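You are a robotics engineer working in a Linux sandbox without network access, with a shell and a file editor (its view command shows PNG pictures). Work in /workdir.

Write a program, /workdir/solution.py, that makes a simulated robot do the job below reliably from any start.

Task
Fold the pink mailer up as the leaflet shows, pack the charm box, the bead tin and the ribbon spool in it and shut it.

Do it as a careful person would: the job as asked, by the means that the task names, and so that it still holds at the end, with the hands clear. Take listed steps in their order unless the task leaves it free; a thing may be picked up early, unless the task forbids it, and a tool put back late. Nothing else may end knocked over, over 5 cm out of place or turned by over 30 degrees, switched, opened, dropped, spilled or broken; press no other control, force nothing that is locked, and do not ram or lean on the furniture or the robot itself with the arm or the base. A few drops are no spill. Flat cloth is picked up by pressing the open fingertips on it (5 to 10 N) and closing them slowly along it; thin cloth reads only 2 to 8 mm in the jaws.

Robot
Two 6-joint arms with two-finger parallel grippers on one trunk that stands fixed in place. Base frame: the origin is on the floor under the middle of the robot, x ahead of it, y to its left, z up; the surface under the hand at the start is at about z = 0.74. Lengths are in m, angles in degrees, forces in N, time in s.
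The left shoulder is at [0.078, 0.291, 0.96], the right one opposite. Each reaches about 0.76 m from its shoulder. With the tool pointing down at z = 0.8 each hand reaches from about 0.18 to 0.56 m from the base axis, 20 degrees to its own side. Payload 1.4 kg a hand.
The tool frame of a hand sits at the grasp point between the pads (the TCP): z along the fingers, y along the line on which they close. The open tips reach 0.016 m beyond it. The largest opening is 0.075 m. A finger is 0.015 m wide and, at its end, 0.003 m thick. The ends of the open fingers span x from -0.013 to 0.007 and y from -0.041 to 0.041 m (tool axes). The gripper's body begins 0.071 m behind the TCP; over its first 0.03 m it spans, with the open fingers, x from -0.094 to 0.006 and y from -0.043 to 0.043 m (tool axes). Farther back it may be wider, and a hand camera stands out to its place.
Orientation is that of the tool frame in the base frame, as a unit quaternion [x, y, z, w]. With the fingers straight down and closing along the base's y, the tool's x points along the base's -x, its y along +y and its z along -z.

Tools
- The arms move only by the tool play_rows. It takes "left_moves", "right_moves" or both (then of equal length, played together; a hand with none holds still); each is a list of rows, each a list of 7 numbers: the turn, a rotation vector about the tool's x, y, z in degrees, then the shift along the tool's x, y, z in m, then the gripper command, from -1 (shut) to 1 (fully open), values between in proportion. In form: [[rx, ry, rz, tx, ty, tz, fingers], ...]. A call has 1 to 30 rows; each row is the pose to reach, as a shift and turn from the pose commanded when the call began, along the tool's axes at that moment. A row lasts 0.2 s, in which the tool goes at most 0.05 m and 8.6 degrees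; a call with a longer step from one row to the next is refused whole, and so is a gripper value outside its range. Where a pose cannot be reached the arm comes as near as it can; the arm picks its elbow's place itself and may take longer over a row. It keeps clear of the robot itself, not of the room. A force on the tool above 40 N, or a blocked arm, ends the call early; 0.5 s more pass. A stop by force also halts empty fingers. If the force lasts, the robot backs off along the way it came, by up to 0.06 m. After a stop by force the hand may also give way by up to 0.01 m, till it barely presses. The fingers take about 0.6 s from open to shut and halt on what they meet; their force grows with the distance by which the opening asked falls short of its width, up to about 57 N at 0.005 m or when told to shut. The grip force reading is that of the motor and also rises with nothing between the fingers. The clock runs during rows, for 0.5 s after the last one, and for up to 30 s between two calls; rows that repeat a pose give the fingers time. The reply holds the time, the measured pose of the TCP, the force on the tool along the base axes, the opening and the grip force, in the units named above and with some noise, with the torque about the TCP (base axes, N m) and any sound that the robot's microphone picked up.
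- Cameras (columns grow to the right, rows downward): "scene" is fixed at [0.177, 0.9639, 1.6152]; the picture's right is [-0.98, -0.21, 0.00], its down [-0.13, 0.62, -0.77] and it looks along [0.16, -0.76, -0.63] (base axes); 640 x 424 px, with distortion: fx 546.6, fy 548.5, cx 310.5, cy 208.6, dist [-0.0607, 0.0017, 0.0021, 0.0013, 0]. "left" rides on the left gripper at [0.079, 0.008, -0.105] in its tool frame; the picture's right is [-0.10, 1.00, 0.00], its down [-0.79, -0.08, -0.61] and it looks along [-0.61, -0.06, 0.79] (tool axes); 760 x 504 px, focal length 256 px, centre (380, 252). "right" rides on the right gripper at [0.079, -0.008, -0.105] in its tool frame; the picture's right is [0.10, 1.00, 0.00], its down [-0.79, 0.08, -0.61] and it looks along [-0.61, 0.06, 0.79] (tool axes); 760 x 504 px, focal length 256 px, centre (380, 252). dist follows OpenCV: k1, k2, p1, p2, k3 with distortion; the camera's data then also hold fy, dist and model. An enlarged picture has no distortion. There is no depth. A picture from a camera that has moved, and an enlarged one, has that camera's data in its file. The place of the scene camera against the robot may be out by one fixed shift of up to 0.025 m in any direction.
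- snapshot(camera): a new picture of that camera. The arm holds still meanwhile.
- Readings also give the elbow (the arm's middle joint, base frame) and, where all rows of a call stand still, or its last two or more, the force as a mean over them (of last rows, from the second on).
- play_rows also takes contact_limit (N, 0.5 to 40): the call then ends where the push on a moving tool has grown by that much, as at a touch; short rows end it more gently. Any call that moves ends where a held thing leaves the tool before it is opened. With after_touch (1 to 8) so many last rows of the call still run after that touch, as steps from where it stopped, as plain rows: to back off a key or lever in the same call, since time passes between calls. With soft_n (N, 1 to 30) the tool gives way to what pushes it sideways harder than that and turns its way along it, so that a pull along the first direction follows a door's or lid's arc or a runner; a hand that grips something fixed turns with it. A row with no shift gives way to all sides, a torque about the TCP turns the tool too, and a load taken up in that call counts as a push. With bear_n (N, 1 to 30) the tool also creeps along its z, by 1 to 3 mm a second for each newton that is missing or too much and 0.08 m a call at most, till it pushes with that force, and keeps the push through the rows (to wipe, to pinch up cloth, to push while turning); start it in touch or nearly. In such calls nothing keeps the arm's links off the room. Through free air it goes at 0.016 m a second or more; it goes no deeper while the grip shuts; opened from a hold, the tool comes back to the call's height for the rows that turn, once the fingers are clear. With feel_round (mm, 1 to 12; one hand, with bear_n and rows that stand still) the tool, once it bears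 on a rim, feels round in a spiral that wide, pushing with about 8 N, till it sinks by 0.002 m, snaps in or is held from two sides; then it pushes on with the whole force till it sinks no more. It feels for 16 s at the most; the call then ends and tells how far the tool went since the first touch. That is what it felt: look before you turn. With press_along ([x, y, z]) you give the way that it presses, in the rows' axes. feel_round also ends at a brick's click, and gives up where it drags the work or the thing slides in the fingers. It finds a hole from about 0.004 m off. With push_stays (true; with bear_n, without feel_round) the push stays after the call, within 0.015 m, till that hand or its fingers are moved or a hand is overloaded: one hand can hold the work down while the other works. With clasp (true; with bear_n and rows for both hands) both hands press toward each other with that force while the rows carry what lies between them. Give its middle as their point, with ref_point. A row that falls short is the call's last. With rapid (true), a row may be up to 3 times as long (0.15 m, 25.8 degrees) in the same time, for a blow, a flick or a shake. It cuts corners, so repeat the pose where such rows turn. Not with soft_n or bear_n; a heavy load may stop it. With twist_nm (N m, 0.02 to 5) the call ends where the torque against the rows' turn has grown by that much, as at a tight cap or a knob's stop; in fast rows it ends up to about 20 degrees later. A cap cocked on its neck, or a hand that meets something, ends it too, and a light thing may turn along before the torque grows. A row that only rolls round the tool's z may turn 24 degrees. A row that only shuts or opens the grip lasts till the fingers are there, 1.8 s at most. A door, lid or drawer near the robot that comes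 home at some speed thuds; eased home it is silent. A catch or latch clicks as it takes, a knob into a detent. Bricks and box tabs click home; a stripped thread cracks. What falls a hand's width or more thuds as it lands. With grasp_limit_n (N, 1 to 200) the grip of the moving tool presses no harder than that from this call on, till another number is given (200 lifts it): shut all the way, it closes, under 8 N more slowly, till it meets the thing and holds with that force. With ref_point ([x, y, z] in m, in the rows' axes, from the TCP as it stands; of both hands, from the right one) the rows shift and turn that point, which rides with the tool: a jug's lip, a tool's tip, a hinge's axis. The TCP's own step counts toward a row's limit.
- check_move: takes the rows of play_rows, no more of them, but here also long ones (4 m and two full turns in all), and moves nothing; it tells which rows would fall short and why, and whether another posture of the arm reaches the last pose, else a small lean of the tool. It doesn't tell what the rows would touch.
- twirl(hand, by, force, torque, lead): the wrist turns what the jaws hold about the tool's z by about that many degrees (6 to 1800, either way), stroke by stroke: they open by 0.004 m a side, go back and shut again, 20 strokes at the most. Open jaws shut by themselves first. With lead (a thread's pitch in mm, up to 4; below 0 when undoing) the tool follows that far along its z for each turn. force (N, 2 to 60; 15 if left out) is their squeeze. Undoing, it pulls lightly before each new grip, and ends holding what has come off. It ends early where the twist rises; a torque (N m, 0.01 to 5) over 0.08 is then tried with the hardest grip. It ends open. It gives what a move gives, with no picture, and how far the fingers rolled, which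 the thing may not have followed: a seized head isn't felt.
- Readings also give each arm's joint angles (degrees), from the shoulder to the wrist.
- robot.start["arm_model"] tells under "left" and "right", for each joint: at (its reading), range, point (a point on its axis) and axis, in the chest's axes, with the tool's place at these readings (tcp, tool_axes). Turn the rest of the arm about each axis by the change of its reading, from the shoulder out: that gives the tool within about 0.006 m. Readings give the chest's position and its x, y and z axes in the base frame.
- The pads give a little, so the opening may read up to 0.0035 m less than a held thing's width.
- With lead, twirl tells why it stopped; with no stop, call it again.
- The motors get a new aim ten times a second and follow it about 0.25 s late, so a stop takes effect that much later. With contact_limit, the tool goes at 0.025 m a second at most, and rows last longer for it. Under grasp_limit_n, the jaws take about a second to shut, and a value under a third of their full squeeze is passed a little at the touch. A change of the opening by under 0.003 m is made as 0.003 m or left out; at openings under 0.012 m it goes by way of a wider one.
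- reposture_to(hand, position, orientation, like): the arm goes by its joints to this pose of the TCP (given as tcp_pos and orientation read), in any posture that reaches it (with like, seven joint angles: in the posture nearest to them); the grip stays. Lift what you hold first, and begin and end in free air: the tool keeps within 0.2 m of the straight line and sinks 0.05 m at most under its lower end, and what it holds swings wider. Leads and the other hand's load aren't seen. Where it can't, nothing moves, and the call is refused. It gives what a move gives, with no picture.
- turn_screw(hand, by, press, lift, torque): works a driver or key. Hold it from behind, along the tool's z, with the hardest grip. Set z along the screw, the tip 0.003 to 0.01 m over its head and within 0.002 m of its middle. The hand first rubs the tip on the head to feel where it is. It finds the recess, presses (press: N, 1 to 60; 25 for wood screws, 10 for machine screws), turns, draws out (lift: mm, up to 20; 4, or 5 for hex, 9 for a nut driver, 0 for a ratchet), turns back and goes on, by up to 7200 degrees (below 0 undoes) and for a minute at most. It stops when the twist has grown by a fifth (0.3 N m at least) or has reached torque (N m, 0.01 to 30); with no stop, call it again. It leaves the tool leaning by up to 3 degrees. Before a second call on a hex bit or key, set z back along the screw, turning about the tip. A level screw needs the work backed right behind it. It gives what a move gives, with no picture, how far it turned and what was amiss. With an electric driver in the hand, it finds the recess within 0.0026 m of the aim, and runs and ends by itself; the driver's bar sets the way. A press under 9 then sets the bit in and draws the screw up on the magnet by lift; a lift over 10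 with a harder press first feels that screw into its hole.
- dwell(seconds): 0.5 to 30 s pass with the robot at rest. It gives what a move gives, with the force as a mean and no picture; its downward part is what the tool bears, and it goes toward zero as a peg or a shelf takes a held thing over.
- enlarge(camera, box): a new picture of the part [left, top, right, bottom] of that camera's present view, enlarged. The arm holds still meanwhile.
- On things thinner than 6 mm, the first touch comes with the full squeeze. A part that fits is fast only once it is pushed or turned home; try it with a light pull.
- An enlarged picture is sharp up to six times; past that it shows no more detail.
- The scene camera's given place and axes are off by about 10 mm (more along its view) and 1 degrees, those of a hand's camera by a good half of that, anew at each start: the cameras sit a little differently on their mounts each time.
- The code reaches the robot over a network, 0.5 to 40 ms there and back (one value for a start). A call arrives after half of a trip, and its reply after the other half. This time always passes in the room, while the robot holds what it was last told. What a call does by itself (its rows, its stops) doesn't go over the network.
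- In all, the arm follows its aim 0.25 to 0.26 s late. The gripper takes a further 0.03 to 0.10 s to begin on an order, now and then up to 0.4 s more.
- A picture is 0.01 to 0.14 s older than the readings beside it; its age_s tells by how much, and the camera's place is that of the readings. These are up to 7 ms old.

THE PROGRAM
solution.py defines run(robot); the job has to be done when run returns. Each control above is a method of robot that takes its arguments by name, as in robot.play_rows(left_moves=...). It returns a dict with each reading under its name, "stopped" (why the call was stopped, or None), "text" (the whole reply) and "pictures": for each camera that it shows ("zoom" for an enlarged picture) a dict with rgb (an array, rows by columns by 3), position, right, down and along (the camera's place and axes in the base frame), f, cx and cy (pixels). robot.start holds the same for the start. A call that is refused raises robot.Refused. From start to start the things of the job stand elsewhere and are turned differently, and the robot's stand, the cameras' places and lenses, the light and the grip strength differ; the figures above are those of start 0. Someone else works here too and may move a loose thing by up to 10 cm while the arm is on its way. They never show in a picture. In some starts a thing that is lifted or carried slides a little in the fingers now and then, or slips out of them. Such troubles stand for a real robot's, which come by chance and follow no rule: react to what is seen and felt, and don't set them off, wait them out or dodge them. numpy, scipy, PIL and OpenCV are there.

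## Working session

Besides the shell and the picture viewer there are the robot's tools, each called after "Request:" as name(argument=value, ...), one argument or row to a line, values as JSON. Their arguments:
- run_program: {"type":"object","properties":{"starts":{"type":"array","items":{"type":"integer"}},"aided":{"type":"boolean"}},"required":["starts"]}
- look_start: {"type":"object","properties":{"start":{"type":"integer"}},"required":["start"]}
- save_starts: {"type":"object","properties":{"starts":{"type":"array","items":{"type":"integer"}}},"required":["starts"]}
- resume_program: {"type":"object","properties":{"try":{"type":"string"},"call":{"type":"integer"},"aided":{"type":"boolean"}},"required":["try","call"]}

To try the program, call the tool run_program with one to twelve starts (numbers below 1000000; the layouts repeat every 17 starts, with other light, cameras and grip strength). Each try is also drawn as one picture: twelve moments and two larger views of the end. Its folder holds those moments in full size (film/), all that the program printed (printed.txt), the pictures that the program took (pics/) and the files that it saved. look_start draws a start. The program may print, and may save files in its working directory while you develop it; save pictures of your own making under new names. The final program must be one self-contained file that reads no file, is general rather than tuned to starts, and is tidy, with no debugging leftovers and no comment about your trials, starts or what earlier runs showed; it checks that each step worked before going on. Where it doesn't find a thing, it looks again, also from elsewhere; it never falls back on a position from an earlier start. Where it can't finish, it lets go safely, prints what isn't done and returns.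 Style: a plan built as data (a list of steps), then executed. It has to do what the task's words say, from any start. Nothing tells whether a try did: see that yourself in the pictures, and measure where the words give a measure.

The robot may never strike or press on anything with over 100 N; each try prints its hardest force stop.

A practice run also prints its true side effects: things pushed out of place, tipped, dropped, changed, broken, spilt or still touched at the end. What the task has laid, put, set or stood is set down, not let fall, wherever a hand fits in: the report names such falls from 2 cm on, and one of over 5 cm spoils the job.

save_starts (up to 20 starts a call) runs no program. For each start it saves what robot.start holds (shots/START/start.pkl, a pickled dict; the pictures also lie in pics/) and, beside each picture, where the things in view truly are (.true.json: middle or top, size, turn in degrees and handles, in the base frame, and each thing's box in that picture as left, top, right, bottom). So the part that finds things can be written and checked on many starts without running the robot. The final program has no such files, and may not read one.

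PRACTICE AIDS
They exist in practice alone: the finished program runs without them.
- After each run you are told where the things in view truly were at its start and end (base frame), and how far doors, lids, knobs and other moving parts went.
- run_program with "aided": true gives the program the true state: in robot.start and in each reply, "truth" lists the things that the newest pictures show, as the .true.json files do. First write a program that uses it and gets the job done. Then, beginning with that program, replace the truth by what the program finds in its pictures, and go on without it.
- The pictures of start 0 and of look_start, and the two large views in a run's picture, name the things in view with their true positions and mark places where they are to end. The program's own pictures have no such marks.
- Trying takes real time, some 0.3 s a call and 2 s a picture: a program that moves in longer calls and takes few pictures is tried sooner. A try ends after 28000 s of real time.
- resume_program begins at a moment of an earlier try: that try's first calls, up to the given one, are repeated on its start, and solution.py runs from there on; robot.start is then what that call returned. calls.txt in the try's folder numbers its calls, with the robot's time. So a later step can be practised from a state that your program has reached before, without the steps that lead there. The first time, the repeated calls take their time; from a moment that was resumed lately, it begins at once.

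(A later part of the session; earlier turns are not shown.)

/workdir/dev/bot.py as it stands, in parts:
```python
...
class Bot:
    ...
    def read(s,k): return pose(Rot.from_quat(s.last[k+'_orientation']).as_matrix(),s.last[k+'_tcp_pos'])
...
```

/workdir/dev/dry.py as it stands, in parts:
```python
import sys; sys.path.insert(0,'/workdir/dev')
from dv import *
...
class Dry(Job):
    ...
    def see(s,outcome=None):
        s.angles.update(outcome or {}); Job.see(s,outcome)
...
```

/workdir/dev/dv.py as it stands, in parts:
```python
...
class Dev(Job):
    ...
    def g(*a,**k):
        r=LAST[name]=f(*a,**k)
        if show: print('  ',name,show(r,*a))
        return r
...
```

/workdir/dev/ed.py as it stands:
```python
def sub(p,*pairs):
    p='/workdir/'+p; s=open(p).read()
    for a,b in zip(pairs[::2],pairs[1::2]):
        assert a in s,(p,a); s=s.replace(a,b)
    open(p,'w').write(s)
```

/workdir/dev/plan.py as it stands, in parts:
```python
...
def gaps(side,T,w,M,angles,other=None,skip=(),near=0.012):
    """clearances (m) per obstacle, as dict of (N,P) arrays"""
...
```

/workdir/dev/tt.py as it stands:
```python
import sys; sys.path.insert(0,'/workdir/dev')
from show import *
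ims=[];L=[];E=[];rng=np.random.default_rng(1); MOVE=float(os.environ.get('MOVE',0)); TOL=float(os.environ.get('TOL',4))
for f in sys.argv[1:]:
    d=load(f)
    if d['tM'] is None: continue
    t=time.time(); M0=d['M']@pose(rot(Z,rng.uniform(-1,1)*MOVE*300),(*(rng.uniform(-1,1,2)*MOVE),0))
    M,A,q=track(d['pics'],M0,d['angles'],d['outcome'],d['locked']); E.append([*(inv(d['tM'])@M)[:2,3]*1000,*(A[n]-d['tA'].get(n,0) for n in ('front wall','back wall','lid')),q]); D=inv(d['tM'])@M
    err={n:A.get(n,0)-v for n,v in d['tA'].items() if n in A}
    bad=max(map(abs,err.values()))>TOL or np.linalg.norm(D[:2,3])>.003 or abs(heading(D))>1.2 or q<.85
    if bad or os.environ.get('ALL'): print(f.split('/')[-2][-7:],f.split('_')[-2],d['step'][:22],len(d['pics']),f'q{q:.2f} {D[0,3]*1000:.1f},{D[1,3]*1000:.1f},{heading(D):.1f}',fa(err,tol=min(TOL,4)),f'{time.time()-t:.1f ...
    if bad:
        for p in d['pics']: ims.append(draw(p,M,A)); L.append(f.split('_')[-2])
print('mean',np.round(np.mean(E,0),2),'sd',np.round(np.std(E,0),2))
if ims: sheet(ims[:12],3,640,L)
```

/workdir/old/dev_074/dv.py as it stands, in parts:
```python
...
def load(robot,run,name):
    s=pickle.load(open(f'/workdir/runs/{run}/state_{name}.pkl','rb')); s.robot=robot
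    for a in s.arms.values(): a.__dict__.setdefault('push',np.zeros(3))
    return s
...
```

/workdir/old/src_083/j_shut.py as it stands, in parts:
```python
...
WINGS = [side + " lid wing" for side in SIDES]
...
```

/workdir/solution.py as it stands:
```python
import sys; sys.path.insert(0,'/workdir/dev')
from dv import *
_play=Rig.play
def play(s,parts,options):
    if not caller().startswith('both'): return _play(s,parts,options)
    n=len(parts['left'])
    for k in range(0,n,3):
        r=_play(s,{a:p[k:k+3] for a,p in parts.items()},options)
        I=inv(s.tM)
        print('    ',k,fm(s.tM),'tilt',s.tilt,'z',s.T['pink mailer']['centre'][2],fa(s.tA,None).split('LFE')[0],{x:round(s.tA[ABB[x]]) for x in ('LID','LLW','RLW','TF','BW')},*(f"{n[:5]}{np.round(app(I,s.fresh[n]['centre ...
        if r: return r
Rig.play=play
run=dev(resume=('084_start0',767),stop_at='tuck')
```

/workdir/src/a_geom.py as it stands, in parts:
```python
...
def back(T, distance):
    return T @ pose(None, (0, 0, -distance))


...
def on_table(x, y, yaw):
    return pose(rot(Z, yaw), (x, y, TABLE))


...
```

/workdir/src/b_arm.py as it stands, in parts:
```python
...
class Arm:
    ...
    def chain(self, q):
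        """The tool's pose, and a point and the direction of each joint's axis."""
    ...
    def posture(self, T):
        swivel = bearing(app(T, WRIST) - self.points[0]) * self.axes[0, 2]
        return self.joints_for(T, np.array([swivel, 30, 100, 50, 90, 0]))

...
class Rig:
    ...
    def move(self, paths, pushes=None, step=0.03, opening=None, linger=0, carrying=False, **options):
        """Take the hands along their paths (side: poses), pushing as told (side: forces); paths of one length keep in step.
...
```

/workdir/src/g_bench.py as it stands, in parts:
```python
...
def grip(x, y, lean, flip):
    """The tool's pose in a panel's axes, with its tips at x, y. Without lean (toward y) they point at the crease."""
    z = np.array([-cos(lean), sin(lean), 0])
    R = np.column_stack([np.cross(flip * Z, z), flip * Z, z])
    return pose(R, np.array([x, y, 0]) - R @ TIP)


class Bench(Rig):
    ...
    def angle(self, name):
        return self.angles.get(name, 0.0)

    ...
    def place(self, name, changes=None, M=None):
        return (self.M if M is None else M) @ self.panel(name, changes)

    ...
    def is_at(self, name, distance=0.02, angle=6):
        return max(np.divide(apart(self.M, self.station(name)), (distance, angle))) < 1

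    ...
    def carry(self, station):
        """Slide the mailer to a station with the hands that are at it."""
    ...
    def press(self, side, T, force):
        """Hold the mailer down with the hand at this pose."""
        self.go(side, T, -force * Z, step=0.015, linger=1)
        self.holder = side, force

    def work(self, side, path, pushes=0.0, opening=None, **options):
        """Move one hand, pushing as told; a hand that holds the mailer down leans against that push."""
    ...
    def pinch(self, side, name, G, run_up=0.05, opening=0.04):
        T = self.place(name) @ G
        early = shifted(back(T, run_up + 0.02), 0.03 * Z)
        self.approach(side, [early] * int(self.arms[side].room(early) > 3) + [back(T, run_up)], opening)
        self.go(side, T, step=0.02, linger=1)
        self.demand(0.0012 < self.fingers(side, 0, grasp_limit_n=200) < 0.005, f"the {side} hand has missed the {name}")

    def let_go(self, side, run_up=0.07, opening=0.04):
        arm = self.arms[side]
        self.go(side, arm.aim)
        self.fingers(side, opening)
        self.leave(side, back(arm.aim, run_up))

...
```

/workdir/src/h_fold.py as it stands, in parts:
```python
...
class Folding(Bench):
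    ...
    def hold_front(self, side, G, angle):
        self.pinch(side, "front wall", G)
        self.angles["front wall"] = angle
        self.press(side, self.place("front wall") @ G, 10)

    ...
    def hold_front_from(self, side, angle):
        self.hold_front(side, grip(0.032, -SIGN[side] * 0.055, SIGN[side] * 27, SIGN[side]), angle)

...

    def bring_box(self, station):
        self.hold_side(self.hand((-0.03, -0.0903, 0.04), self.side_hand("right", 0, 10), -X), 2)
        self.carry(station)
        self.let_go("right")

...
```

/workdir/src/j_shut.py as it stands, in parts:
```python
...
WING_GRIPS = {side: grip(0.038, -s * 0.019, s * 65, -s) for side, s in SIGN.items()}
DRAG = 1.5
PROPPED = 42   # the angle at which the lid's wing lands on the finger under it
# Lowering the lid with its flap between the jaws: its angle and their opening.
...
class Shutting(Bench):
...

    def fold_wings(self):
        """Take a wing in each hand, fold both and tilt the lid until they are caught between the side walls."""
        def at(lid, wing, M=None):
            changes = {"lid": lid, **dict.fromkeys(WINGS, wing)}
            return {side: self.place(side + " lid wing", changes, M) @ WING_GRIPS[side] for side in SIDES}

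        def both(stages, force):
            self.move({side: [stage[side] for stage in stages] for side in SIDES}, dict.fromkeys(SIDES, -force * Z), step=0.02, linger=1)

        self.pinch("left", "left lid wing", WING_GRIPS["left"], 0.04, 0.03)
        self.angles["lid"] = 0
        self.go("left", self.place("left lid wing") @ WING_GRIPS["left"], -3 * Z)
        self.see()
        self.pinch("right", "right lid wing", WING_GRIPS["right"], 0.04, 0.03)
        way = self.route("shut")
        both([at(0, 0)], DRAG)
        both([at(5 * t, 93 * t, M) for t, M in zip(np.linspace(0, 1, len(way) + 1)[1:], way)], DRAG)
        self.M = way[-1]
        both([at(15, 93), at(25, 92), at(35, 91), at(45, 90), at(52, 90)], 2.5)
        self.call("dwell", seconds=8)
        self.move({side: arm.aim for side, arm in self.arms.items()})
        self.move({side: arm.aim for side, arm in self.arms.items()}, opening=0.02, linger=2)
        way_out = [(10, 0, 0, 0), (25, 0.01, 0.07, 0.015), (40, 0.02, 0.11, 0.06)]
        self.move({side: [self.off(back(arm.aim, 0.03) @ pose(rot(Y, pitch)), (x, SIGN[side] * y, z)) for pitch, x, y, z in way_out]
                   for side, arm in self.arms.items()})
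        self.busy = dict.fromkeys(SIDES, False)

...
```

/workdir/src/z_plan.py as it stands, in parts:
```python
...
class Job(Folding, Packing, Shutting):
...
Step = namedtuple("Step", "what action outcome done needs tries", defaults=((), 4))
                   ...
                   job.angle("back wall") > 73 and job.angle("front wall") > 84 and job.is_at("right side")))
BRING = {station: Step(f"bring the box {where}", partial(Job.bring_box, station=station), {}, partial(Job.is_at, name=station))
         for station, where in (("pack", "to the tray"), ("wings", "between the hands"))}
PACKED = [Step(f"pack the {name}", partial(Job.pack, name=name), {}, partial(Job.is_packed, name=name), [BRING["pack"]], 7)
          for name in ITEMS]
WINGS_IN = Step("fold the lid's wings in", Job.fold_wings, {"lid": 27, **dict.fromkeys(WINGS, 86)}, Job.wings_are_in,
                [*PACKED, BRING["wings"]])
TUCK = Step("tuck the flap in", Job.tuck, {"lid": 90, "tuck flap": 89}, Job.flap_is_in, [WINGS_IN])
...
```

```bash
cd /workdir; export OMP_NUM_THREADS=1; python3 - <<'E'
import sys; sys.path.insert(0,'/workdir/dev')
from ed import sub
s=open('src/j_shut.py').read()
a=s.index('    def fold_wings(self):'); b=s.index('        both([at(15, 93)')
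s=s[:a]+'''    def bring_lid(self):
        """The left hand tilts the lid forward by a wing, as the right one takes the box to where it is shut.
        Dragged by its lid alone, the box would chatter and shake the items toward the front wall."""
        def at(lid):
            return self.place("left lid wing", {"lid": lid}) @ WING_GRIPS["left"]

        self.hold_front_from("right", 90)
        self.press("right", self.arms["right"].aim, 4)
        self.carry("wings")
        self.see()
        self.pinch("left", "left lid wing", WING_GRIPS["left"], 0.04, 0.03)
        self.work("left", [at(0), at(10), at(TILTED)], -Z, step=0.02)
        self.angles["lid"] = TILTED
        self.carry("shut")
        self.let_go("right")
        self.go("left", at(TILTED), -3 * Z)
        self.see()

    def fold_wings(self):
        """Take a wing in each hand, fold both and tilt the lid until they are caught between the side walls."""
        def at(lid, wing):
            changes = {"lid": lid, **dict.fromkeys(WINGS, wing)}
            return {side: self.place(side + " lid wing", changes) @ WING_GRIPS[side] for side in SIDES}

        def both(stages, force):
            self.move({side: [stage[side] for stage in stages] for side in SIDES}, dict.fromkeys(SIDES, -force * Z), step=0.02, linger=1)

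        if self.angle("lid") < TILTED - 5 or not self.is_at("shut"):
            self.bring_lid()
        for side in SIDES:
            if not self.busy[side]:
                self.pinch(side, side + " lid wing", WING_GRIPS[side], 0.04, 0.03)
        bent = max(map(self.angle, WINGS))
        both([at(lid, max(wing, bent)) for lid, wing in ((TILTED, 0), (12, 30), (8, 60), (8, 93))], 1.5)
'''+s[b:]
s=s.replace('DRAG = 1.5\n','TILTED = 18    # the angle of the lid at which both hands reach its wings\n')
open('src/j_shut.py','w').write(s)
sub('src/z_plan.py','''BRING = {station: Step(f"bring the box {where}", partial(Job.bring_box, station=station), {}, partial(Job.is_at, name=station))
         for station, where in (("pack", "to the tray"), ("wings", "between the hands"))}
''','''BRING = Step("bring the box to the tray", Job.bring_box, {}, lambda job: job.is_at("pack"))
''','[BRING["pack"]]','[BRING]',''', Job.wings_are_in,
                [*PACKED, BRING["wings"]])''',', Job.wings_are_in, PACKED)')
sub('src/h_fold.py','def bring_box(self, station):','def bring_box(self):','self.carry(station)','self.carry("pack")')
E
sed -i 's/s.M=s.station(.left side.)/s.M=s.station("pack" if "wings" in os.environ["FROM"] else "left side")/' dev/dry.py
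FROM=charm python3 dev/dry.py
```

```text
put_in:151 l-RIW all 5..7
set_down:161 l-LIW all 3..7
set_down:162 l-LIW 0:8 5:5 6:8 7:8 8:8 13:8 14:8
hold_front:128 r-ROW all 6..8
hold_front:128 r-RWT all 3..3
hold_front:128 r-RIW all 3..3
bring_lid:31 r-TF all 2..2
set_down:161 l-RIW 1:5 2:5 10:5 11:5 12:5 15:5
set_down:162 l-RIW 1:7 2:7 10:7 11:7 12:7 15:7
set_down:165 l-LID 1:7 2:8 5:7 6:4 10:8 11:8 12:8 13:4 15:7
put_in:151 l-LIW 1:5 5:5 11:5 12:5 15:4
put_in:150 rooml 4:-8
put_in:151 rooml 4:0
fold_wings:51 roomr 4:0
bear:138 rooml 5:0
set_down:161 l-LOW 5:6
set_down:162 l-LOW 5:7
set_down:165 l-BW 6:8 13:8
pack:105 l-LLW 7:6
take:126 l-LLW 11:7
```

```bash
cd /workdir; export OMP_NUM_THREADS=1; python3 - <<'E'
import sys; sys.path.insert(0,'/workdir/dev')
from ed import sub
sub('src/j_shut.py','''        self.hold_front_from("right", 90)
        self.press("right", self.arms["right"].aim, 4)
''','''        self.hold_front("right", grip(0.032, 0.042, -27, -1), 90)
''','''        self.let_go("right")
        self.go("left", at(TILTED), -3 * Z)
''','''        self.go("left", at(TILTED), -3 * Z)
        self.let_go("right", 0.05, 0.03)
        self.go("right", self.off(self.arms["right"].aim, (-0.02, -0.06, 0.01)))
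''')
E
FROM=charm python3 dev/dry.py | grep -v -E "^(put_in|set_down|pack|take|bear)"; sed -i "s/767/744/; s/'both'/('both','bring_lid')/" solution.py; sed -i "s/^run=dev.*/run=dev(resume=('084_start0',744))/" solution.py
```

```text
fold_wings:51 roomr 4:0
```

Request:
resume_program(
  try="084_start0",
  call=744,
  aided=true,
)

```text
start 0: the program ran to its end; ended at 820 s after 190 calls; force stops 0; side effects: none; picture: runs/092_start0/film.png
truly, at the start (base frame, m): pink mailer middle [0.296, -0.156, 0.741], turned -98.0 degrees; charm box middle [0.282, 0.217, 0.752], turned -81.0 degrees; pink mailer inside top [0.3, -0.157, 0.743], turned -98.0 degrees; bead tin middle [0.372, 0.225, 0.752], turned -95.0 degrees; ribbon spool middle [0.461, 0.233, 0.752], turned -70.0 degrees; pink mailer left outer wall middle [0.313, -0.033, 0.741], turned to -0.0 degrees (shut 90.0, open 0.0); pink mailer left front ear middle [0.223, -0.03, 0.741], turned to -0.0 degrees (shut 90.0, open 0.0); order tray middle [0.372, 0.225, 0.744], turned -85.0 degrees; pink mailer left wall top middle [0.317, 0.002, 0.741], turned to 0.0 degrees (shut 90.0, open 0.0); pink mailer front wall middle [0.207, -0.145, 0.741], turned to 0.0 degrees (shut 90.0, open 0.0); pink mailer left inner wall middle [0.322, 0.036, 0.741], turned to 0.0 degrees (shut 90.0, open 0.0); pink mailer left back ear middle [0.4, -0.053, 0.741], turned to 0.0 degrees (shut 90.0, open 0.0); pink mailer back wall middle [0.386, -0.168, 0.741], turned to -0.0 degrees (shut 90.0, open 0.0); pink mailer right front ear middle [0.192, -0.26, 0.741], turned to -0.0 degrees (shut 90.0, open 0.0); pink mailer right outer wall middle [0.28, -0.28, 0.741], turned to -0.0 degrees (shut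 90.0, open 0.0); pink mailer left lid wing middle [0.489, -0.076, 0.741], turned to 0.0 degrees (shut 90.0, open 0.0)
truly, at the end (base frame, m): pink mailer middle [0.483, -0.088, 0.741], turned -97.0 degrees; pink mailer right wall top middle [0.471, -0.177, 0.805], turned to 81.2 degrees (shut 90.0, open 0.0); pink mailer left wall top middle [0.494, 0.002, 0.804], turned to 93.9 degrees (shut 90.0, open 0.0); pink mailer right lid wing middle [0.473, -0.169, 0.779], turned to 89.0 degrees (shut 90.0, open 0.0); pink mailer right outer wall middle [0.471, -0.18, 0.773], turned to 89.6 degrees (shut 90.0, open 0.0); pink mailer left lid wing middle [0.494, -0.006, 0.779], turned to 89.0 degrees (shut 90.0, open 0.0); pink mailer right inner wall middle [0.471, -0.173, 0.775], turned to 98.1 degrees (shut 90.0, open 0.0); pink mailer left front ear middle [0.462, 0.006, 0.772], turned to 89.5 degrees (shut 90.0, open 0.0); pink mailer left outer wall middle [0.495, 0.005, 0.773], turned to 89.6 degrees (shut 90.0, open 0.0); pink mailer left inner wall middle [0.494, -0.002, 0.773], turned to 85.4 degrees (shut 90.0, open 0.0); pink mailer lid middle [0.483, -0.088, 0.802], turned to 91.2 degrees (shut 90.0, open 0.0); pink mailer front wall middle [0.424, -0.08, 0.773], turned to 89.3 degrees (shut 90.0, open 0.0); pink mailer tuck flap middle [0.427, -0.08, 0.772], turned to 88.4 degrees (shut 90.0, open 0.0); pink mailer back wall middle [0.541, -0.095, 0.773], turned to 91.1 degrees (shut 90.0, open 0.0); order tray middle [0.372, 0.225, 0.744], turned -85.0 degrees; heart block middle [0.46, -0.535, 0.756], turned -82.0 degrees
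truly, parts that move: pink mailer left outer wall turns from 90 (shut) to 0 (open) degrees: -0 at the start, -0 to 90.7 on the way, 89.6 at the end; pink mailer left front ear turns from 90 (shut) to 0 (open) degrees: -0 at the start, -22.9 to 169 on the way, 89.5 at the end; pink mailer left wall top turns from 90 (shut) to 0 (open) degrees: 0 at the start, -0.1 to 98.8 on the way, 93.9 at the end; pink mailer front wall turns from 90 (shut) to 0 (open) degrees: 0 at the start, 0 to 146.2 on the way, 89.3 at the end; pink mailer left inner wall turns from 90 (shut) to 0 (open) degrees: 0 at the start, 0 to 107.2 on the way, 85.4 at the end; pink mailer left back ear turns from 90 (shut) to 0 (open) degrees: 0 at the start, -20.2 to 170.5 on the way, 89.5 at the end; pink mailer back wall turns from 90 (shut) to 0 (open) degrees: -0 at the start, -0 to 145.1 on the way, 91.1 at the end; pink mailer right front ear turns from 90 (shut) to 0 (open) degrees: -0 at the start, -22.9 to 172 on the way, 89.5 at the end
The mailer is folded, packed and shut.
```

```bash
cd /workdir; cut -c1-190 runs/092_start0/log.txt | sed 's/LOW=90//' | grep -v ' tuck:'
```

```text
== fold the lid's wings in #1 call 744 t=694
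746 hold_front:128   r[-58 -67 77] e[0 2 1] f[0.1 0.2 0] w39.8 l[-128 349 214] e[1 1 0] f[0.2 0.1 -0.7] w56.0 |2,1,-1 t0 
749 hold_front:128   r[-62 -47 30] e[3 4 4] f[0.2 -0.7 2.4] w39.8 |2,1,-1 t0 
751 hold_front:128   r[-60 -45 30] e[2 2 3] f[-0.2 -1.5 3.9] w2.2 |1,1,-1 t0 FW=90
753 hold_front:130   r[-62 -46 29] e[3 3 4] f[0.2 -1 -7.1] w2.2 |1,1,-1 t0 
     0 (0.339,-0.041,-7.7) tilt 0 z 0.742   {'LID': -20, 'LLW': 1, 'RLW': 0, 'TF': 0, 'BW': 90} charm[-4 52 12] bead [-3 7 12] ribbo[-5 -41 12]
     3 (0.335,-0.061,3.0) tilt 1 z 0.742   {'LID': -20, 'LLW': 1, 'RLW': 0, 'TF': 0, 'BW': 90} charm[-3 53 12] bead [-4 7 12] ribbo[-5 -41 12]
     6 (0.336,-0.075,13.9) tilt 0 z 0.742   {'LID': -20, 'LLW': 1, 'RLW': 0, 'TF': 0, 'BW': 90} charm[-3 53 12] bead [-3 7 12] ribbo[-4 -41 12]
     9 (0.336,-0.075,13.9) tilt 0 z 0.742   {'LID': -20, 'LLW': 1, 'RLW': 0, 'TF': 0, 'BW': 90} charm[-3 53 12] bead [-3 7 12] ribbo[-4 -41 12]
761 bring_lid:22     r[-34 -105 31] e[5 1 2] f[0.5 -0.8 2.8] w2.2 |1,-39,25 t0 
     0 (0.335,-0.076,14.2) tilt 0 z 0.741   {'LID': -20, 'LLW': 1, 'RLW': 0, 'TF': 0, 'BW': 90} charm[-3 53 11] bead [-3 8 12] ribbo[-4 -41 11]
763 bring_lid:22     r[-66 -43 29] e[6 1 4] f[0 -1 -5.3] w2.2 |-5,3,0 t0 
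     0 (0.335,-0.076,14.2) tilt 0 z 0.741   {'LID': -20, 'LLW': 1, 'RLW': 0, 'TF': 0, 'BW': 90} charm[-3 53 11] bead [-3 8 12] ribbo[-4 -41 11]
     3 (0.335,-0.076,14.2) tilt 0 z 0.741   {'LID': -20, 'LLW': 1, 'RLW': 0, 'TF': 0, 'BW': 90} charm[-3 53 11] bead [-3 8 12] ribbo[-4 -41 11]
     6 (0.335,-0.076,14.2) tilt 0 z 0.741   {'LID': -20, 'LLW': 1, 'RLW': 0, 'TF': 0, 'BW': 90} charm[-3 53 11] bead [-3 8 12] ribbo[-4 -41 11]
     9 (0.335,-0.076,14.2) tilt 0 z 0.741   {'LID': -20, 'LLW': 1, 'RLW': 0, 'TF': 0, 'BW': 90} charm[-3 53 11] bead [-3 8 12] ribbo[-4 -41 11]
     12 (0.335,-0.076,14.3) tilt 0 z 0.741   {'LID': -20, 'LLW': 1, 'RLW': 0, 'TF': 0, 'BW': 90} charm[-3 53 11] bead [-3 8 12] ribbo[-4 -41 11]
     15 (0.335,-0.076,14.3) tilt 0 z 0.741   {'LID': -20, 'LLW': 1, 'RLW': 0, 'TF': 0, 'BW': 90} charm[-3 53 11] bead [-3 8 12] ribbo[-4 -41 11]
775 bring_lid:23     l[-49 161 279] e[-2 -1 2] f[-0.2 0.2 0.5] w56.0 |-5,3,0 t0 
  seen (0.324,-0.080,13.5) FW=91 BW=90 LID=-21 q0.98 0s ERR -1.0,-1.5,0.1 
     0 (0.335,-0.076,14.3) tilt 0 z 0.741   {'LID': -20, 'LLW': 1, 'RLW': 0, 'TF': 0, 'BW': 90} charm[-3 53 11] bead [-3 8 12] ribbo[-4 -41 11]
     3 (0.335,-0.077,14.3) tilt 0 z 0.741   {'LID': -20, 'LLW': 1, 'RLW': 0, 'TF': 0, 'BW': 90} charm[-3 53 11] bead [-3 8 12] ribbo[-4 -41 11]
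     6 (0.335,-0.077,14.3) tilt 0 z 0.741   {'LID': -20, 'LLW': 1, 'RLW': 0, 'TF': 0, 'BW': 90} charm[-3 53 11] bead [-3 8 12] ribbo[-4 -41 11]
     9 (0.335,-0.077,14.3) tilt 0 z 0.741   {'LID': -20, 'LLW': 1, 'RLW': 0, 'TF': 0, 'BW': 90} charm[-3 53 11] bead [-3 8 12] ribbo[-4 -41 11]
784 bring_lid:24     l[100 140 168] e[-2 -3 -2] f[-0.6 -0.4 -1.3] w30.0 |1,1,-0 t0 
     0 (0.335,-0.077,14.3) tilt 0 z 0.741   {'LID': -20, 'LLW': 1, 'RLW': 0, 'TF': 0, 'BW': 90} charm[-3 53 11] bead [-3 8 12] ribbo[-4 -41 11]
786 bring_lid:24     l[86 122 132] e[-1 -1 0] f[-0.2 -0.2 -0.5] w30.0 |1,1,-0 t0 
     0 (0.335,-0.077,14.3) tilt 0 z 0.741   {'LID': -21, 'LLW': -1, 'RLW': 0, 'TF': 0, 'BW': 90} charm[-3 53 11] bead [-3 8 12] ribbo[-4 -41 11]
788 bring_lid:24     l[86 121 131] e[-1 -1 1] f[0 0 0.3] w2.2 |1,1,-0 t0 LLW=-1 LID=-21
     0 (0.335,-0.077,14.3) tilt 0 z 0.741   {'LID': -6, 'LLW': -1, 'RLW': 0, 'TF': 0, 'BW': 91} charm[-3 53 11] bead [-3 8 12] ribbo[-4 -41 11]
     3 (0.336,-0.076,14.6) tilt 0 z 0.741   {'LID': 8, 'LLW': 0, 'RLW': 0, 'TF': 0, 'BW': 91} charm[-4 53 11] bead [-3 7 12] ribbo[-4 -41 11]
    ! 794 the right forearm leant on something, up to 9 N
     6 (0.338,-0.072,17.2) tilt 0 z 0.742   {'LID': 8, 'LLW': -1, 'RLW': 0, 'TF': 0, 'BW': 91} charm[-3 52 12] bead [-3 6 12] ribbo[-5 -41 12]
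794 bring_lid:25     l[42 127 134] e[-5 -6 -1] f[-1 -0.3 1.9] w2.4 |5,5,3 t0 LID=8
    ! 796 the right forearm leant on something, up to 9 N
     0 (0.344,-0.074,16.9) tilt 0 z 0.742   {'LID': 8, 'LLW': -3, 'RLW': 0, 'TF': 0, 'BW': 91} charm[-3 53 12] bead [-3 7 12] ribbo[-4 -41 12]
    ! 798 the right forearm leant on something, up to 8 N
     3 (0.373,-0.076,12.7) tilt 0 z 0.742   {'LID': 8, 'LLW': -4, 'RLW': 0, 'TF': 0, 'BW': 91} charm[-3 53 12] bead [-3 7 12] ribbo[-5 -41 12]
    ! 800 the right forearm leant on something, up to 7 N
     6 (0.403,-0.077,8.7) tilt 0 z 0.742   {'LID': 8, 'LLW': -4, 'RLW': 0, 'TF': 0, 'BW': 91} charm[-3 53 12] bead [-4 7 12] ribbo[-5 -41 12]
    ! 802 the right forearm leant on something, up to 7 N
     9 (0.432,-0.079,3.7) tilt 0 z 0.742   {'LID': 8, 'LLW': -4, 'RLW': 0, 'TF': 0, 'BW': 91} charm[-3 53 12] bead [-3 7 12] ribbo[-5 -41 12]
    ! 804 the right forearm leant on something, up to 6 N
     12 (0.461,-0.082,-2.2) tilt 0 z 0.742   {'LID': 8, 'LLW': -3, 'RLW': 0, 'TF': 0, 'BW': 91} charm[-3 52 12] bead [-4 7 12] ribbo[-5 -41 12]
    ! 806 the right forearm leant on something, up to 5 N
     15 (0.482,-0.085,-5.8) tilt 0 z 0.742   {'LID': 8, 'LLW': -3, 'RLW': 0, 'TF': 0, 'BW': 91} charm[-3 53 12] bead [-3 7 12] ribbo[-4 -41 12]
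806 bring_lid:27     l[220 55 134] e[1 -9 -1] f[1.1 -2.2 -3.5] w2.2 |141,-43,-20 t0 LLW=-3
    ! 808 the right forearm leant on something, up to 5 N
     0 (0.482,-0.085,-5.8) tilt 0 z 0.742   {'LID': 8, 'LLW': -3, 'RLW': 0, 'TF': 0, 'BW': 91} charm[-3 53 12] bead [-3 7 12] ribbo[-4 -41 12]
808 bring_lid:27     r[-58 -45 29] e[3 1 4] f[-1.2 -1.7 -3.2] w2.3 |1,6,4 t0 
    ! 810 the right forearm leant on something, up to 4 N
     0 (0.481,-0.084,-5.9) tilt 0 z 0.742   {'LID': 8, 'LLW': -3, 'RLW': 0, 'TF': 0, 'BW': 91} charm[-3 52 12] bead [-3 7 12] ribbo[-5 -41 12]
810 bring_lid:28     l[33 128 133] e[5 -7 0] f[2.2 -1.6 -5.7] w2.2 |1,7,4 t0 
    ! 812 the right forearm leant on something, up to 5 N
     0 (0.482,-0.084,-5.8) tilt 0 z 0.742   {'LID': 8, 'LLW': -3, 'RLW': 0, 'TF': 0, 'BW': 91} charm[-3 52 12] bead [-3 7 12] ribbo[-5 -42 12]
812 bring_lid:29     r[-57 -43 31] e[2 -1 2] f[-0.8 -1.3 4.8] w2.3 |1,7,4 t0 
    ! 814 the right forearm leant on something, up to 5 N
     0 (0.488,-0.089,-2.8) tilt 1 z 0.743   {'LID': 8, 'LLW': -6, 'RLW': 0, 'TF': 0, 'BW': 91} charm[-3 53 12] bead [-3 8 13] ribbo[-5 -40 14]
814 bring_lid:29     r[-58 -44 31] e[3 -1 2] f[-0.2 -0.8 2.9] w30.4 |8,3,7 t1 LLW=-6
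     0 (0.480,-0.088,-7.1) tilt 1 z 0.743   {'LID': 8, 'LLW': -3, 'RLW': 0, 'TF': 0, 'BW': 91} charm[-5 52 12] bead [-5 7 13] ribbo[-8 -42 13]
816 bring_lid:29     r[-57 -66 77] e[1 -1 0] f[0.3 0.2 -0.1] w30.4 |0,2,3 t1 LLW=-3
     0 (0.479,-0.088,-7.4) tilt 1 z 0.743   {'LID': 16, 'LLW': -3, 'RLW': 0, 'TF': 0, 'BW': 91} charm[-5 53 12] bead [-6 7 13] ribbo[-8 -42 13]
818 bring_lid:30     r[-79 -125 86] e[3 -2 1] f[0.4 -0.4 0.9] w30.4 |-0,2,3 t1 LID=16
     0 (0.479,-0.088,-7.4) tilt 1 z 0.743   {'LID': 16, 'LLW': -2, 'RLW': 0, 'TF': -4, 'BW': 91} charm[-5 53 12] bead [-6 6 12] ribbo[-8 -42 13]
     3 (0.479,-0.088,-7.6) tilt 1 z 0.742   {'LID': 16, 'LLW': -2, 'RLW': 0, 'TF': -4, 'BW': 90} charm[-5 53 12] bead [-6 7 12] ribbo[-8 -42 13]
     6 (0.478,-0.088,-7.8) tilt 1 z 0.742   {'LID': 16, 'LLW': -2, 'RLW': 0, 'TF': -4, 'BW': 90} charm[-5 53 12] bead [-5 6 12] ribbo[-8 -41 13]
824 bring_lid:31     r[28 -173 270] e[1 0 1] f[0.2 0.2 0] w30.4 |-1,2,2 t1 TF=-4
  seen (0.468,-0.090,-8.3) FW=92 BW=91 LID=15 q0.99 0s ERR -0.1,2.1,0.3 
827 fold_wings:46    r[27 -138 165] e[2 1 3] f[-0.2 -0.3 0.9] w30.4 |-0,-2,-1 t0 
829 fold_wings:46    r[37 -121 131] e[2 1 3] f[-0.2 -0.3 0.8] w30.4 |-0,-2,-1 t0 
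831 fold_wings:46    r[36 -122 130] e[2 1 3] f[-0.6 -0.4 1.8] w2.2 |0,-1,-1 t0 
     0 (0.478,-0.086,-8.6) tilt 0 z 0.742   {'LID': 15, 'LLW': 11, 'RLW': 9, 'TF': -4, 'BW': 90} charm[-5 52 12] bead [-6 7 12] ribbo[-8 -42 12]
     3 (0.478,-0.086,-8.6) tilt 0 z 0.742   {'LID': 15, 'LLW': 26, 'RLW': 23, 'TF': -4, 'BW': 90} charm[-5 52 12] bead [-6 7 12] ribbo[-8 -42 12]
     6 (0.479,-0.086,-8.3) tilt 0 z 0.742   {'LID': 15, 'LLW': 40, 'RLW': 39, 'TF': -4, 'BW': 90} charm[-5 52 12] bead [-6 7 12] ribbo[-8 -42 12]
     9 (0.478,-0.085,-8.0) tilt 0 z 0.742   {'LID': 8, 'LLW': 55, 'RLW': 54, 'TF': -4, 'BW': 90} charm[-5 52 12] bead [-6 7 12] ribbo[-8 -42 12]
     12 (0.477,-0.085,-7.7) tilt 0 z 0.742   {'LID': 7, 'LLW': 70, 'RLW': 69, 'TF': -4, 'BW': 90} charm[-5 52 12] bead [-5 7 12] ribbo[-8 -42 12]
     15 (0.479,-0.085,-7.7) tilt 0 z 0.742   {'LID': 7, 'LLW': 87, 'RLW': 86, 'TF': -15, 'BW': 90} charm[-6 53 12] bead [-6 7 12] ribbo[-8 -42 12]
     18 (0.478,-0.084,-8.6) tilt 0 z 0.742   {'LID': 7, 'LLW': 93, 'RLW': 91, 'TF': -17, 'BW': 90} charm[-6 52 12] bead [-6 7 12] ribbo[-9 -42 12]
845 both:40          l[9 82 130] e[0 -2 0] f[0.4 -0.2 -1.3] w2.2 r[5 -81 125] e[4 0 5] f[0.4 -0.2 -1.5] w2.2 |-1,1,-1 t0 LLW=93 RLW=91 LID=7 TF=-17
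     0 (0.480,-0.085,-8.3) tilt 0 z 0.742   {'LID': 19, 'LLW': 92, 'RLW': 91, 'TF': -17, 'BW': 90} charm[-6 53 12] bead [-6 6 12] ribbo[-9 -42 12]
     3 (0.480,-0.085,-8.3) tilt 0 z 0.741   {'LID': 19, 'LLW': 91, 'RLW': 89, 'TF': -17, 'BW': 90} charm[-6 53 11] bead [-8 7 12] ribbo[-10 -42 11]
     6 (0.480,-0.086,-8.6) tilt 0 z 0.742   {'LID': 19, 'LLW': 90, 'RLW': 88, 'TF': -17, 'BW': 90} charm[-7 52 12] bead [-8 6 12] ribbo[-10 -42 12]
     9 (0.480,-0.086,-8.3) tilt 0 z 0.741   {'LID': 19, 'LLW': 90, 'RLW': 88, 'TF': -17, 'BW': 90} charm[-6 52 11] bead [-8 6 12] ribbo[-9 -42 11]
853 both:40          l[-22 82 77] e[0 0 1] f[-1.2 0.6 -1.3] w2.2 r[-24 -83 74] e[2 1 4] f[2 0.2 -1.9] w2.2 |1,-0,-1 t0 LLW=90 RLW=88 LID=19
856 fold_wings:51    l[-22 83 78] e[0 0 0] f[-0.6 0.4 0.3] w2.2 r[-24 -84 75] e[2 1 3] f[2.4 0.3 -0.4] w2.2 |0,-1,-1 t0 
858 fold_wings:52    l[-22 84 77] e[0 -2 1] f[0.4 -0.1 -0.2] w20.2 r[-25 -85 74] e[3 2 4] f[2.5 0.3 -0.5] w20.2 |3,-0,0 t0 LLW=85 RLW=84
860 fold_wings:54    l[-37 191 134] e[0 1 1] f[-0.8 0.1 0.9] w20.2 r[-39 -191 133] e[1 -1 2] f[-1.3 -0.3 1.9] w20.2 |3,-0,0 t0 
  seen (0.469,-0.090,-7.9) FW=93 BW=92 LID=27 LLW=91 RLW=85 q0.93 1s ERR -1.5,0.9,0.1 LLW=6
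== tuck the flap in #1 call 864 t=772
866 prop_lid:64      l[-57 146 99] e[2 0 1] f[0.5 -0.7 0] w0.0 r[-139 -382 215] e[1 -1 -1] f[0.3 -0 -0.2] w20.2 |1,-1,-0 t0 LID=28 TF=-3
869 prop_lid:65      l[-29 66 74] e[-3 -2 -1] f[0.8 -1.1 0.3] w0.0 |1,-1,-0 t0 
871 prop_lid:66      l[-28 66 63] e[2 -2 5] f[0.9 -1.4 -2.6] w0.0 |4,-2,-1 t0 
873 prop_lid:67      l[-29 66 59] e[4 -3 7] f[1.4 -1.7 -10.9] w0.0 |4,-2,-1 t0 LWT=81
  seen (0.472,-0.090,-8.7) FW=93 BW=92 LID=26 LLW=92 RLW=84 q0.88 0s ERR -0.6,2.2,-0.0 LLW=7
  seen (0.471,-0.090,-8.0) FW=90 BW=92 LID=91 TF=84 q0.98 1s ERR -1.7,1.8,0.2 LWT=-13 LIW=14 RLW=-5 TF=-5
The mailer is folded, packed and shut.
```

```bash
cd /workdir; export OMP_NUM_THREADS=1; cat dev/plan.py | head -50; cat > /tmp/wr.py <<'E'
import sys; sys.path.insert(0,'/workdir/dev'); sys.argv[0]='tt.py'
from dv import *
import plan
s=pickle.load(open('/workdir/runs/084_start0/state_0767.pkl','rb'))
Ms=[on_table(*a) for a in ((.33,-.035,-12),(.33,-.155,-12),(.33,-.08,13),(.468,-.095,-11),(.468,-.135,-11))]
for flip in (-1,1):
 for y,lean in ((.042,-27),(.03,-37),(.02,-45),(.0,-52),(.06,-15)):
    G=grip(.032,y,lean,flip); o=[]; g=[]
    for M in Ms:
        T=s.place('front wall',{'front wall':90},M)@G; o.append(round(min(s.arms['right'].room(back(T,b)) for b in (0,.05))))
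    for M in Ms[2:4]:
      T=s.place('front wall',{'front wall':90},M)@G
      for lid in (8,18):
        D,far,room,q=plan.gaps('right',np.array([inv(M)@back(T,b) for b in (0,.05)]),.03,M,{**s.angles,'front wall':90,'lid':lid})
        g.append([round(1000*D[n].min()) for n in ('tuck flap','right lid wing')])
    print(flip,y,lean,o,g,round(1000*D['right wall top'].min()), np.round(app(inv(M),s.arms['right'].chain(s.arms['right'].posture(T)[0])[1][2:5])*1000).tolist())
E
python3 /tmp/wr.py
```

```text
import sys; sys.path.insert(0,'/workdir/dev')
from dv import *
def hand_cloud(w=0.0,side='right'):
    P=[]
    zs=[16,12,8,2,-4,-10,-18,-26,-34,-42,-52,-60,-68]
    for z in zs:
        x0=np.interp(-z,[-16,8,42,52,68],[-7,-27,-62,-96,-96]); t=np.interp(-z,[-16,8,42,52,68],[3.3,7,24,27,29])
        for x in np.linspace(x0,7,max(2,int((7-x0)/12)+2)):
            for s in(1,-1):
                P.append((x,s*(t+w*500),z,0))
                if w>0.01 or x in(x0,7): P.append((x,s*w*500,z,0))
    for x in np.linspace(-85,-4,6):
        for y in np.linspace(-33,33,5):
            if x in(-85,-4) or abs(y)==33: P.append((x,y,-80,11))
    P+=[(-44,0,z,30) for z in(-110,-135,-160,-180)]+[(-84,0,-100,16)]+[(x,0,-123,7) for x in range(-10,70,12)]+[(84,8*SIGN[side],-118,20)]
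    P=np.array(P,float)/1000
    return P[:,:3],P[:,3]
def ik(side,T):
    """vectorised; returns room (deg), q-ish, extra spheres"""
    R=T[:,:3,:3]; W=T[:,:3,3]+R@np.array([-.044,0,-.167]); b=np.array([.06,.3*SIGN[side],.96])
    d=W-b; r=np.hypot(d[:,0],d[:,1]); e=np.c_[d[:,:2]/r[:,None],0*r]; n=np.cross(Z,e); z=R[:,:,2]
    zr=(z*e).sum(1); zn=(z*n).sum(1); pitch=np.degrees(np.arctan2(-z[:,2],zr)); j5=np.degrees(np.arcsin(np.clip(zn,-1,1)))
    d4=e*cos(pitch)[:,None]-Z*sin(pitch)[:,None]; a5=-e*sin(pitch)[:,None]-Z*cos(pitch)[:,None]
    j6=np.degrees(np.arctan2((np.cross(a5,R[:,:,0])*z).sum(1),(a5*R[:,:,0]).sum(1)))
    pr=r-.02-.0737*cos(pitch); pz=d[:,2]+.0737*sin(pitch); D=np.hypot(pr,pz); L1,L2=.264,.2522
    c=(D*D-L1*L1-L2*L2)/(2*L1*L2); bend=np.degrees(np.arccos(np.clip(c,-1,1)))
    up=np.degrees(np.arctan2(pz,pr)+np.arctan2(L2*sin(bend),L1+L2*cos(bend))); j2=90-up; j3=bend+13.7; j4=pitch-j2-(j3-90)
    room=np.min([88-abs(j4),75-abs(j5),118-abs(j6),j3-35,175-j3,118-j2],axis=0); room[c>1]=-30
    J4=W-.0737*d4; El=b+e*(.02+L1*cos(up))[:,None]+Z*(L1*sin(up))[:,None]
    ex=np.stack([W-a5*.04,W-a5*.062,J4,J4*.8+El*.2,J4*.6+El*.4,J4*.4+El*.6,J4*.2+El*.8,El],1)
    return room,np.c_[j2,j3,j4,j5,j6],ex
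EXR=np.array([.03,.03,.042,.035,.035,.035,.035,.045])
def panel_dist(P,poses,names=None):
    out={}
    for n,T in poses.items():
        if names is not None and n not in names: continue
        L=(P-T[:3,3].astype(np.float32))@T[:3,:3].astype(np.float32); C=PANELS[n].corners[:,:2]; E=np.roll(C,-1,0)-C
        N=np.c_[E[:,1],-E[:,0]]/np.linalg.norm(E,axis=1)[:,None]
        d2=(L[...,:2]@N.T.astype(np.float32)-(N*C).sum(1).astype(np.float32)).max(-1)
        out[n]=np.hypot(np.maximum(d2,0),L[...,2])-CARD/2
    return out
def body(side,T,w,M):
    """points (box frame) and radii of hands at box-frame poses T"""
    P,r=hand_cloud(w,side); room,q,ex=ik(side,M@T)
    pts=np.concatenate([np.einsum('nij,pj->npi',T[:,:3,:3],P)+T[:,None,:3,3],app(inv(M),ex)],1)
    far=np.r_[np.minimum(np.linalg.norm(P-(0,w/2,.016),axis=1),np.linalg.norm(P-(0,-w/2,.016),axis=1)),np.full(len(EXR),.2)]
    return pts.astype(np.float32),np.r_[r,EXR],far,room,q
def gaps(side,T,w,M,angles,other=None,skip=(),near=0.012):
    """clearances (m) per obstacle, as dict of (N,P) arrays"""
    pts,r,far,room,q=body(side,T,w,M)
-1 0.042 -27 [21, 9, 24, 46, 43] [[9, 35], [-19, 27], [18, 43], [-10, 33]] 17 [[-236.0, -199.0, 450.0], [-72.0, -94.0, 290.0], [-21.0, -61.0, 232.0]]
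-1 0.03 -37 [13, 4, 22, 41, 39] [[13, 34], [-8, 26], [19, 45], [-8, 36]] 17 [[-235.0, -206.0, 452.0], [-78.0, -116.0, 277.0], [-21.0, -83.0, 225.0]]
-1 0.02 -45 [6, 1, 20, 36, 36] [[21, 29], [5, 21], [23, 45], [0, 35]] 16 [[-231.0, -210.0, 451.0], [-83.0, -131.0, 263.0], [-21.0, -98.0, 216.0]]
-1 0.0 -52 [2, -1, 19, 33, 34] [[22, 23], [6, 13], [25, 42], [1, 31]] 20 [[-224.0, -205.0, 446.0], [-89.0, -133.0, 246.0], [-24.0, -98.0, 207.0]]
-1 0.06 -15 [29, 14, 26, 50, 48] [[10, 31], [-19, 21], [18, 40], [-10, 24]] 9 [[-232.0, -187.0, 445.0], [-65.0, -69.0, 297.0], [-21.0, -38.0, 233.0]]
1 0.042 -27 [-21, 2, 22, 5, 13] [[64, 25], [47, 17], [49, 31], [38, 22]] 1 [[-216.0, -224.0, 447.0], [-67.0, -167.0, 251.0], [-16.0, -148.0, 188.0]]
1 0.03 -37 [-22, 1, 22, 5, 13] [[68, 33], [54, 23], [61, 24], [53, 13]] 1 [[-201.0, -224.0, 438.0], [-72.0, -179.0, 226.0], [-16.0, -160.0, 167.0]]
1 0.02 -45 [-24, 1, 23, 3, 13] [[73, 40], [59, 32], [68, 26], [59, 12]] -1 [[-187.0, -222.0, 427.0], [-76.0, -186.0, 203.0], [-16.0, -166.0, 147.0]]
1 0.0 -52 [-30, 0, 23, -2, 8] [[78, 34], [63, 27], [62, 26], [54, 12]] -8 [[-173.0, -212.0, 413.0], [-83.0, -179.0, 180.0], [-19.0, -156.0, 131.0]]
1 0.06 -15 [-21, 5, 23, 4, 11] [[51, 36], [42, 30], [35, 38], [21, 30]] 2 [[-227.0, -222.0, 452.0], [-62.0, -151.0, 274.0], [-16.0, -131.0, 207.0]]
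```

View /workdir/runs/092_start0/film.png

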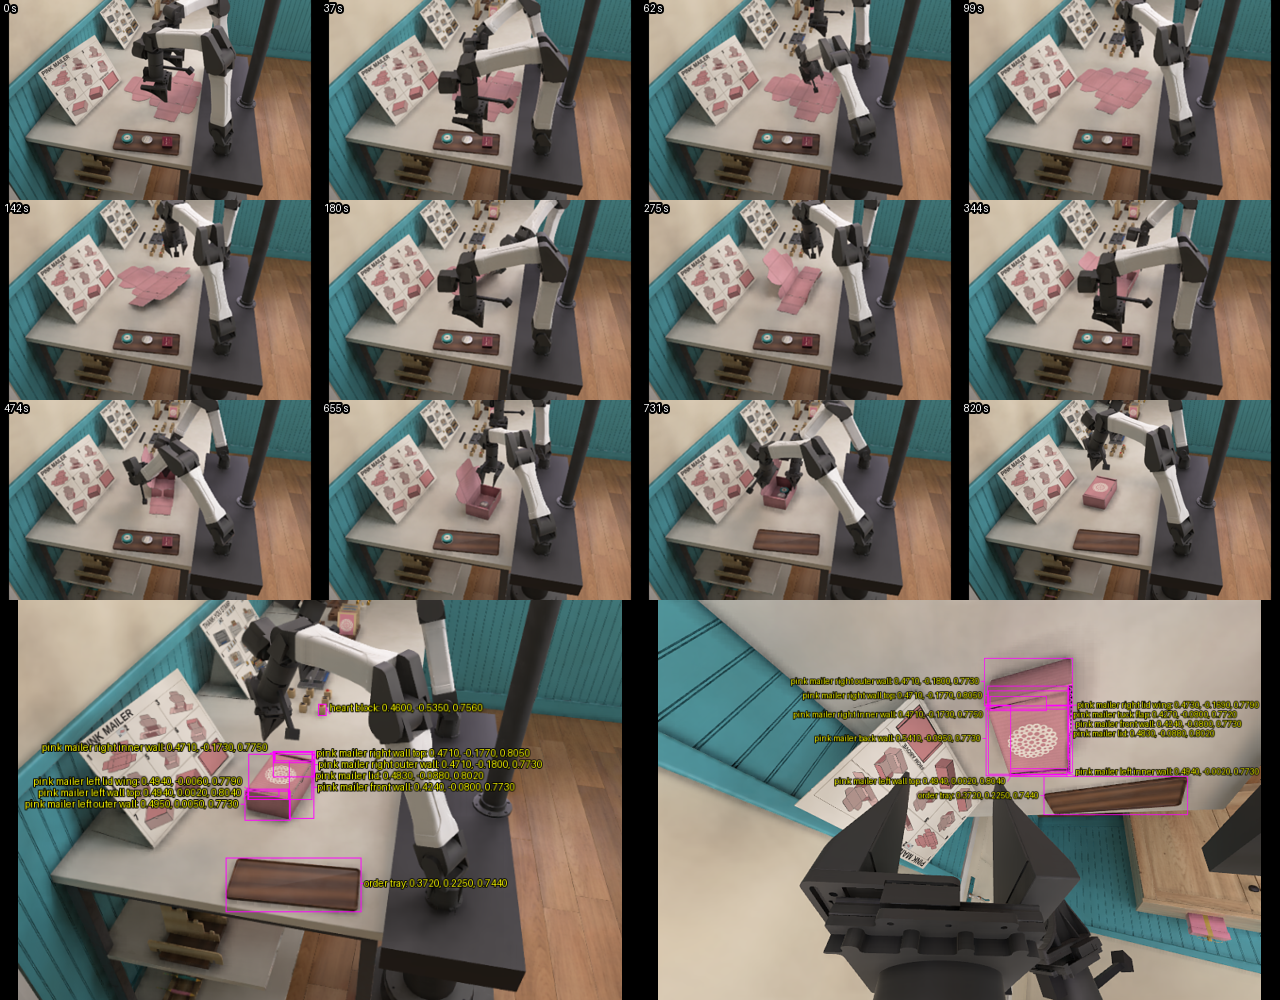

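```bash
cd /workdir; export OMP_NUM_THREADS=1; cat > /tmp/wr.py <<'E'
import sys; sys.path.insert(0,'/workdir/dev'); sys.argv[0]='tt.py'
from dv import *
import plan
s=pickle.load(open('/workdir/runs/084_start0/state_0767.pkl','rb'))
for y,lean in ((.03,-27),(.03,-18),(.04,-15),(.02,-27)):
    G=grip(.032,y,lean,1); g=[]
    for M in (on_table(.33,-.08,13),on_table(.468,-.095,-11)):
        T=s.place('front wall',{'front wall':90},M)@G
        D,far,room,q=plan.gaps('right',np.array([inv(M)@back(T,b) for b in (0,.025,.05)]),.03,M,{**s.angles,'front wall':90,'lid':20})
        g.append([round(1000*D[n].min()) for n in ('tuck flap','right lid wing','right wall top')])
    print(y,lean,g)
G=grip(.032,.03,-22,1)
for yy in (-.095,-.135):
  for h in (-5,-8,-11,-14):
    M=on_table(.468,yy,h); T=s.place('front wall',{'front wall':90},M)@G
    print(yy,h,round(s.arms['right'].room(T)),np.round(s.arms['right'].posture(T)[0]),[[round(s.arms[k].room(back(s.place(k+" lid wing",{"lid":l,k+' lid wing':w},M)@WING_GRIPS[k],b))) for k in SIDES] for l,w,b in ((18,0,.06),(8,60,0),(8,93,0),(52,90,0))])
E
python3 /tmp/wr.py
```

```text
0.03 -27 [[40, 12, 1], [24, 18, 1]]
0.03 -18 [[16, 18, 1], [-2, 20, 1]]
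0.04 -15 [[17, 22, 0], [-2, 23, 0]]
0.02 -27 [[34, 10, 1], [14, 15, 1]]
-0.095 -5 10 [12 33 116 21 68 108] [[42, 37], [57, 53], [48, 55], [29, 4]]
-0.095 -8 6 [13 32 119 19 68 112] [[40, 41], [56, 51], [49, 55], [27, 6]]
-0.095 -11 2 [14 31 121 16 69 116] [[37, 44], [55, 50], [50, 55], [25, 7]]
-0.095 -14 -3 [15 30 122 14 70 121] [[33, 48], [53, 49], [49, 54], [23, 8]]
-0.135 -5 17 [5 32 117 23 67 101] [[40, 31], [49, 51], [35, 52], [36, -3]]
-0.135 -8 13 [6 31 119 21 68 105] [[38, 34], [47, 49], [35, 51], [33, -1]]
-0.135 -11 9 [7 30 122 18 68 109] [[35, 38], [44, 48], [35, 51], [31, 2]]
-0.135 -14 5 [8 29 124 16 69 113] [[31, 41], [42, 47], [34, 50], [29, 3]]
```

```bash
cd /workdir; export OMP_NUM_THREADS=1; cat > /tmp/wr.py <<'E'
import sys; sys.path.insert(0,'/workdir/dev'); sys.argv[0]='tt.py'
from dv import *
import plan
s=pickle.load(open('/workdir/runs/084_start0/state_0767.pkl','rb'))
a=s.arms['right']; print(a.limits.tolist())
for yy in (-.095,-.135):
  M=on_table(.468,yy,-8)
  for lean in (55,60,65,70,75):
    G=grip(.038,.019,-lean,1)
    print(yy,lean,[round(a.room(back(s.place("right lid wing",{"lid":l,'right lid wing':w},M)@G,b))) for l,w,b in ((18,0,.06),(8,60,0),(8,93,0),(52,90,0),(52,90,.03))],np.round(a.posture(s.place("right lid wing",{"lid":52,'right lid wing':90},M)@G)[0]))
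for x,y,lean in ((.044,.03,-27),(.044,.04,-27),(.044,.035,-33)):
    G=grip(x,y,lean,1); g=[]
    for M in (on_table(.33,-.08,13),on_table(.468,-.095,-8)):
        T=s.place('front wall',{'front wall':90},M)@G
        D,far,room,q=plan.gaps('right',np.array([inv(M)@back(T,b) for b in (0,.02,.04)]),.03,M,{**s.angles,'front wall':90,'lid':20})
        g.append([round(1000*D[n].min()) for n in ('tuck flap','right lid wing','right wall top')]+[round(a.room(T))])
    print(x,y,lean,g)
E
python3 /tmp/wr.py
```

```text
[[-148.0, 173.0], [-88.0, 118.0], [2.0, 175.0], [-88.0, 88.0], [2.0, 178.0], [-118.0, 118.0]]
-0.095 55 [35, 39, 43, -22, -27] [37 49 154 -110 134 4]
-0.095 60 [38, 45, 49, -8, -10] [36 41 154 -96 133 9]
-0.095 65 [41, 51, 55, 6, 1] [35 33 154 -81 131 13]
-0.095 70 [44, 58, 57, 8, 3] [34 26 152 -67 128 16]
-0.095 75 [44, 52, 50, 10, 6] [33 21 150 -54 126 19]
-0.135 55 [27, 37, 39, -30, -36] [29 51 158 -118 126 3]
-0.135 60 [31, 43, 45, -16, -19] [28 42 159 -104 125 7]
-0.135 65 [34, 49, 51, -1, -4] [27 33 159 -89 123 10]
-0.135 70 [37, 56, 57, 3, -3] [26 26 157 -74 121 12]
-0.135 75 [40, 53, 52, 5, 0] [25 20 155 -60 119 15]
0.044 0.03 -27 [[38, 21, 1, 22], [26, 25, 1, 7]]
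0.044 0.04 -27 [[40, 24, 1, 22], [38, 28, 1, 9]]
0.044 0.035 -33 [[45, 16, 2, 23], [45, 22, 2, 10]]
```

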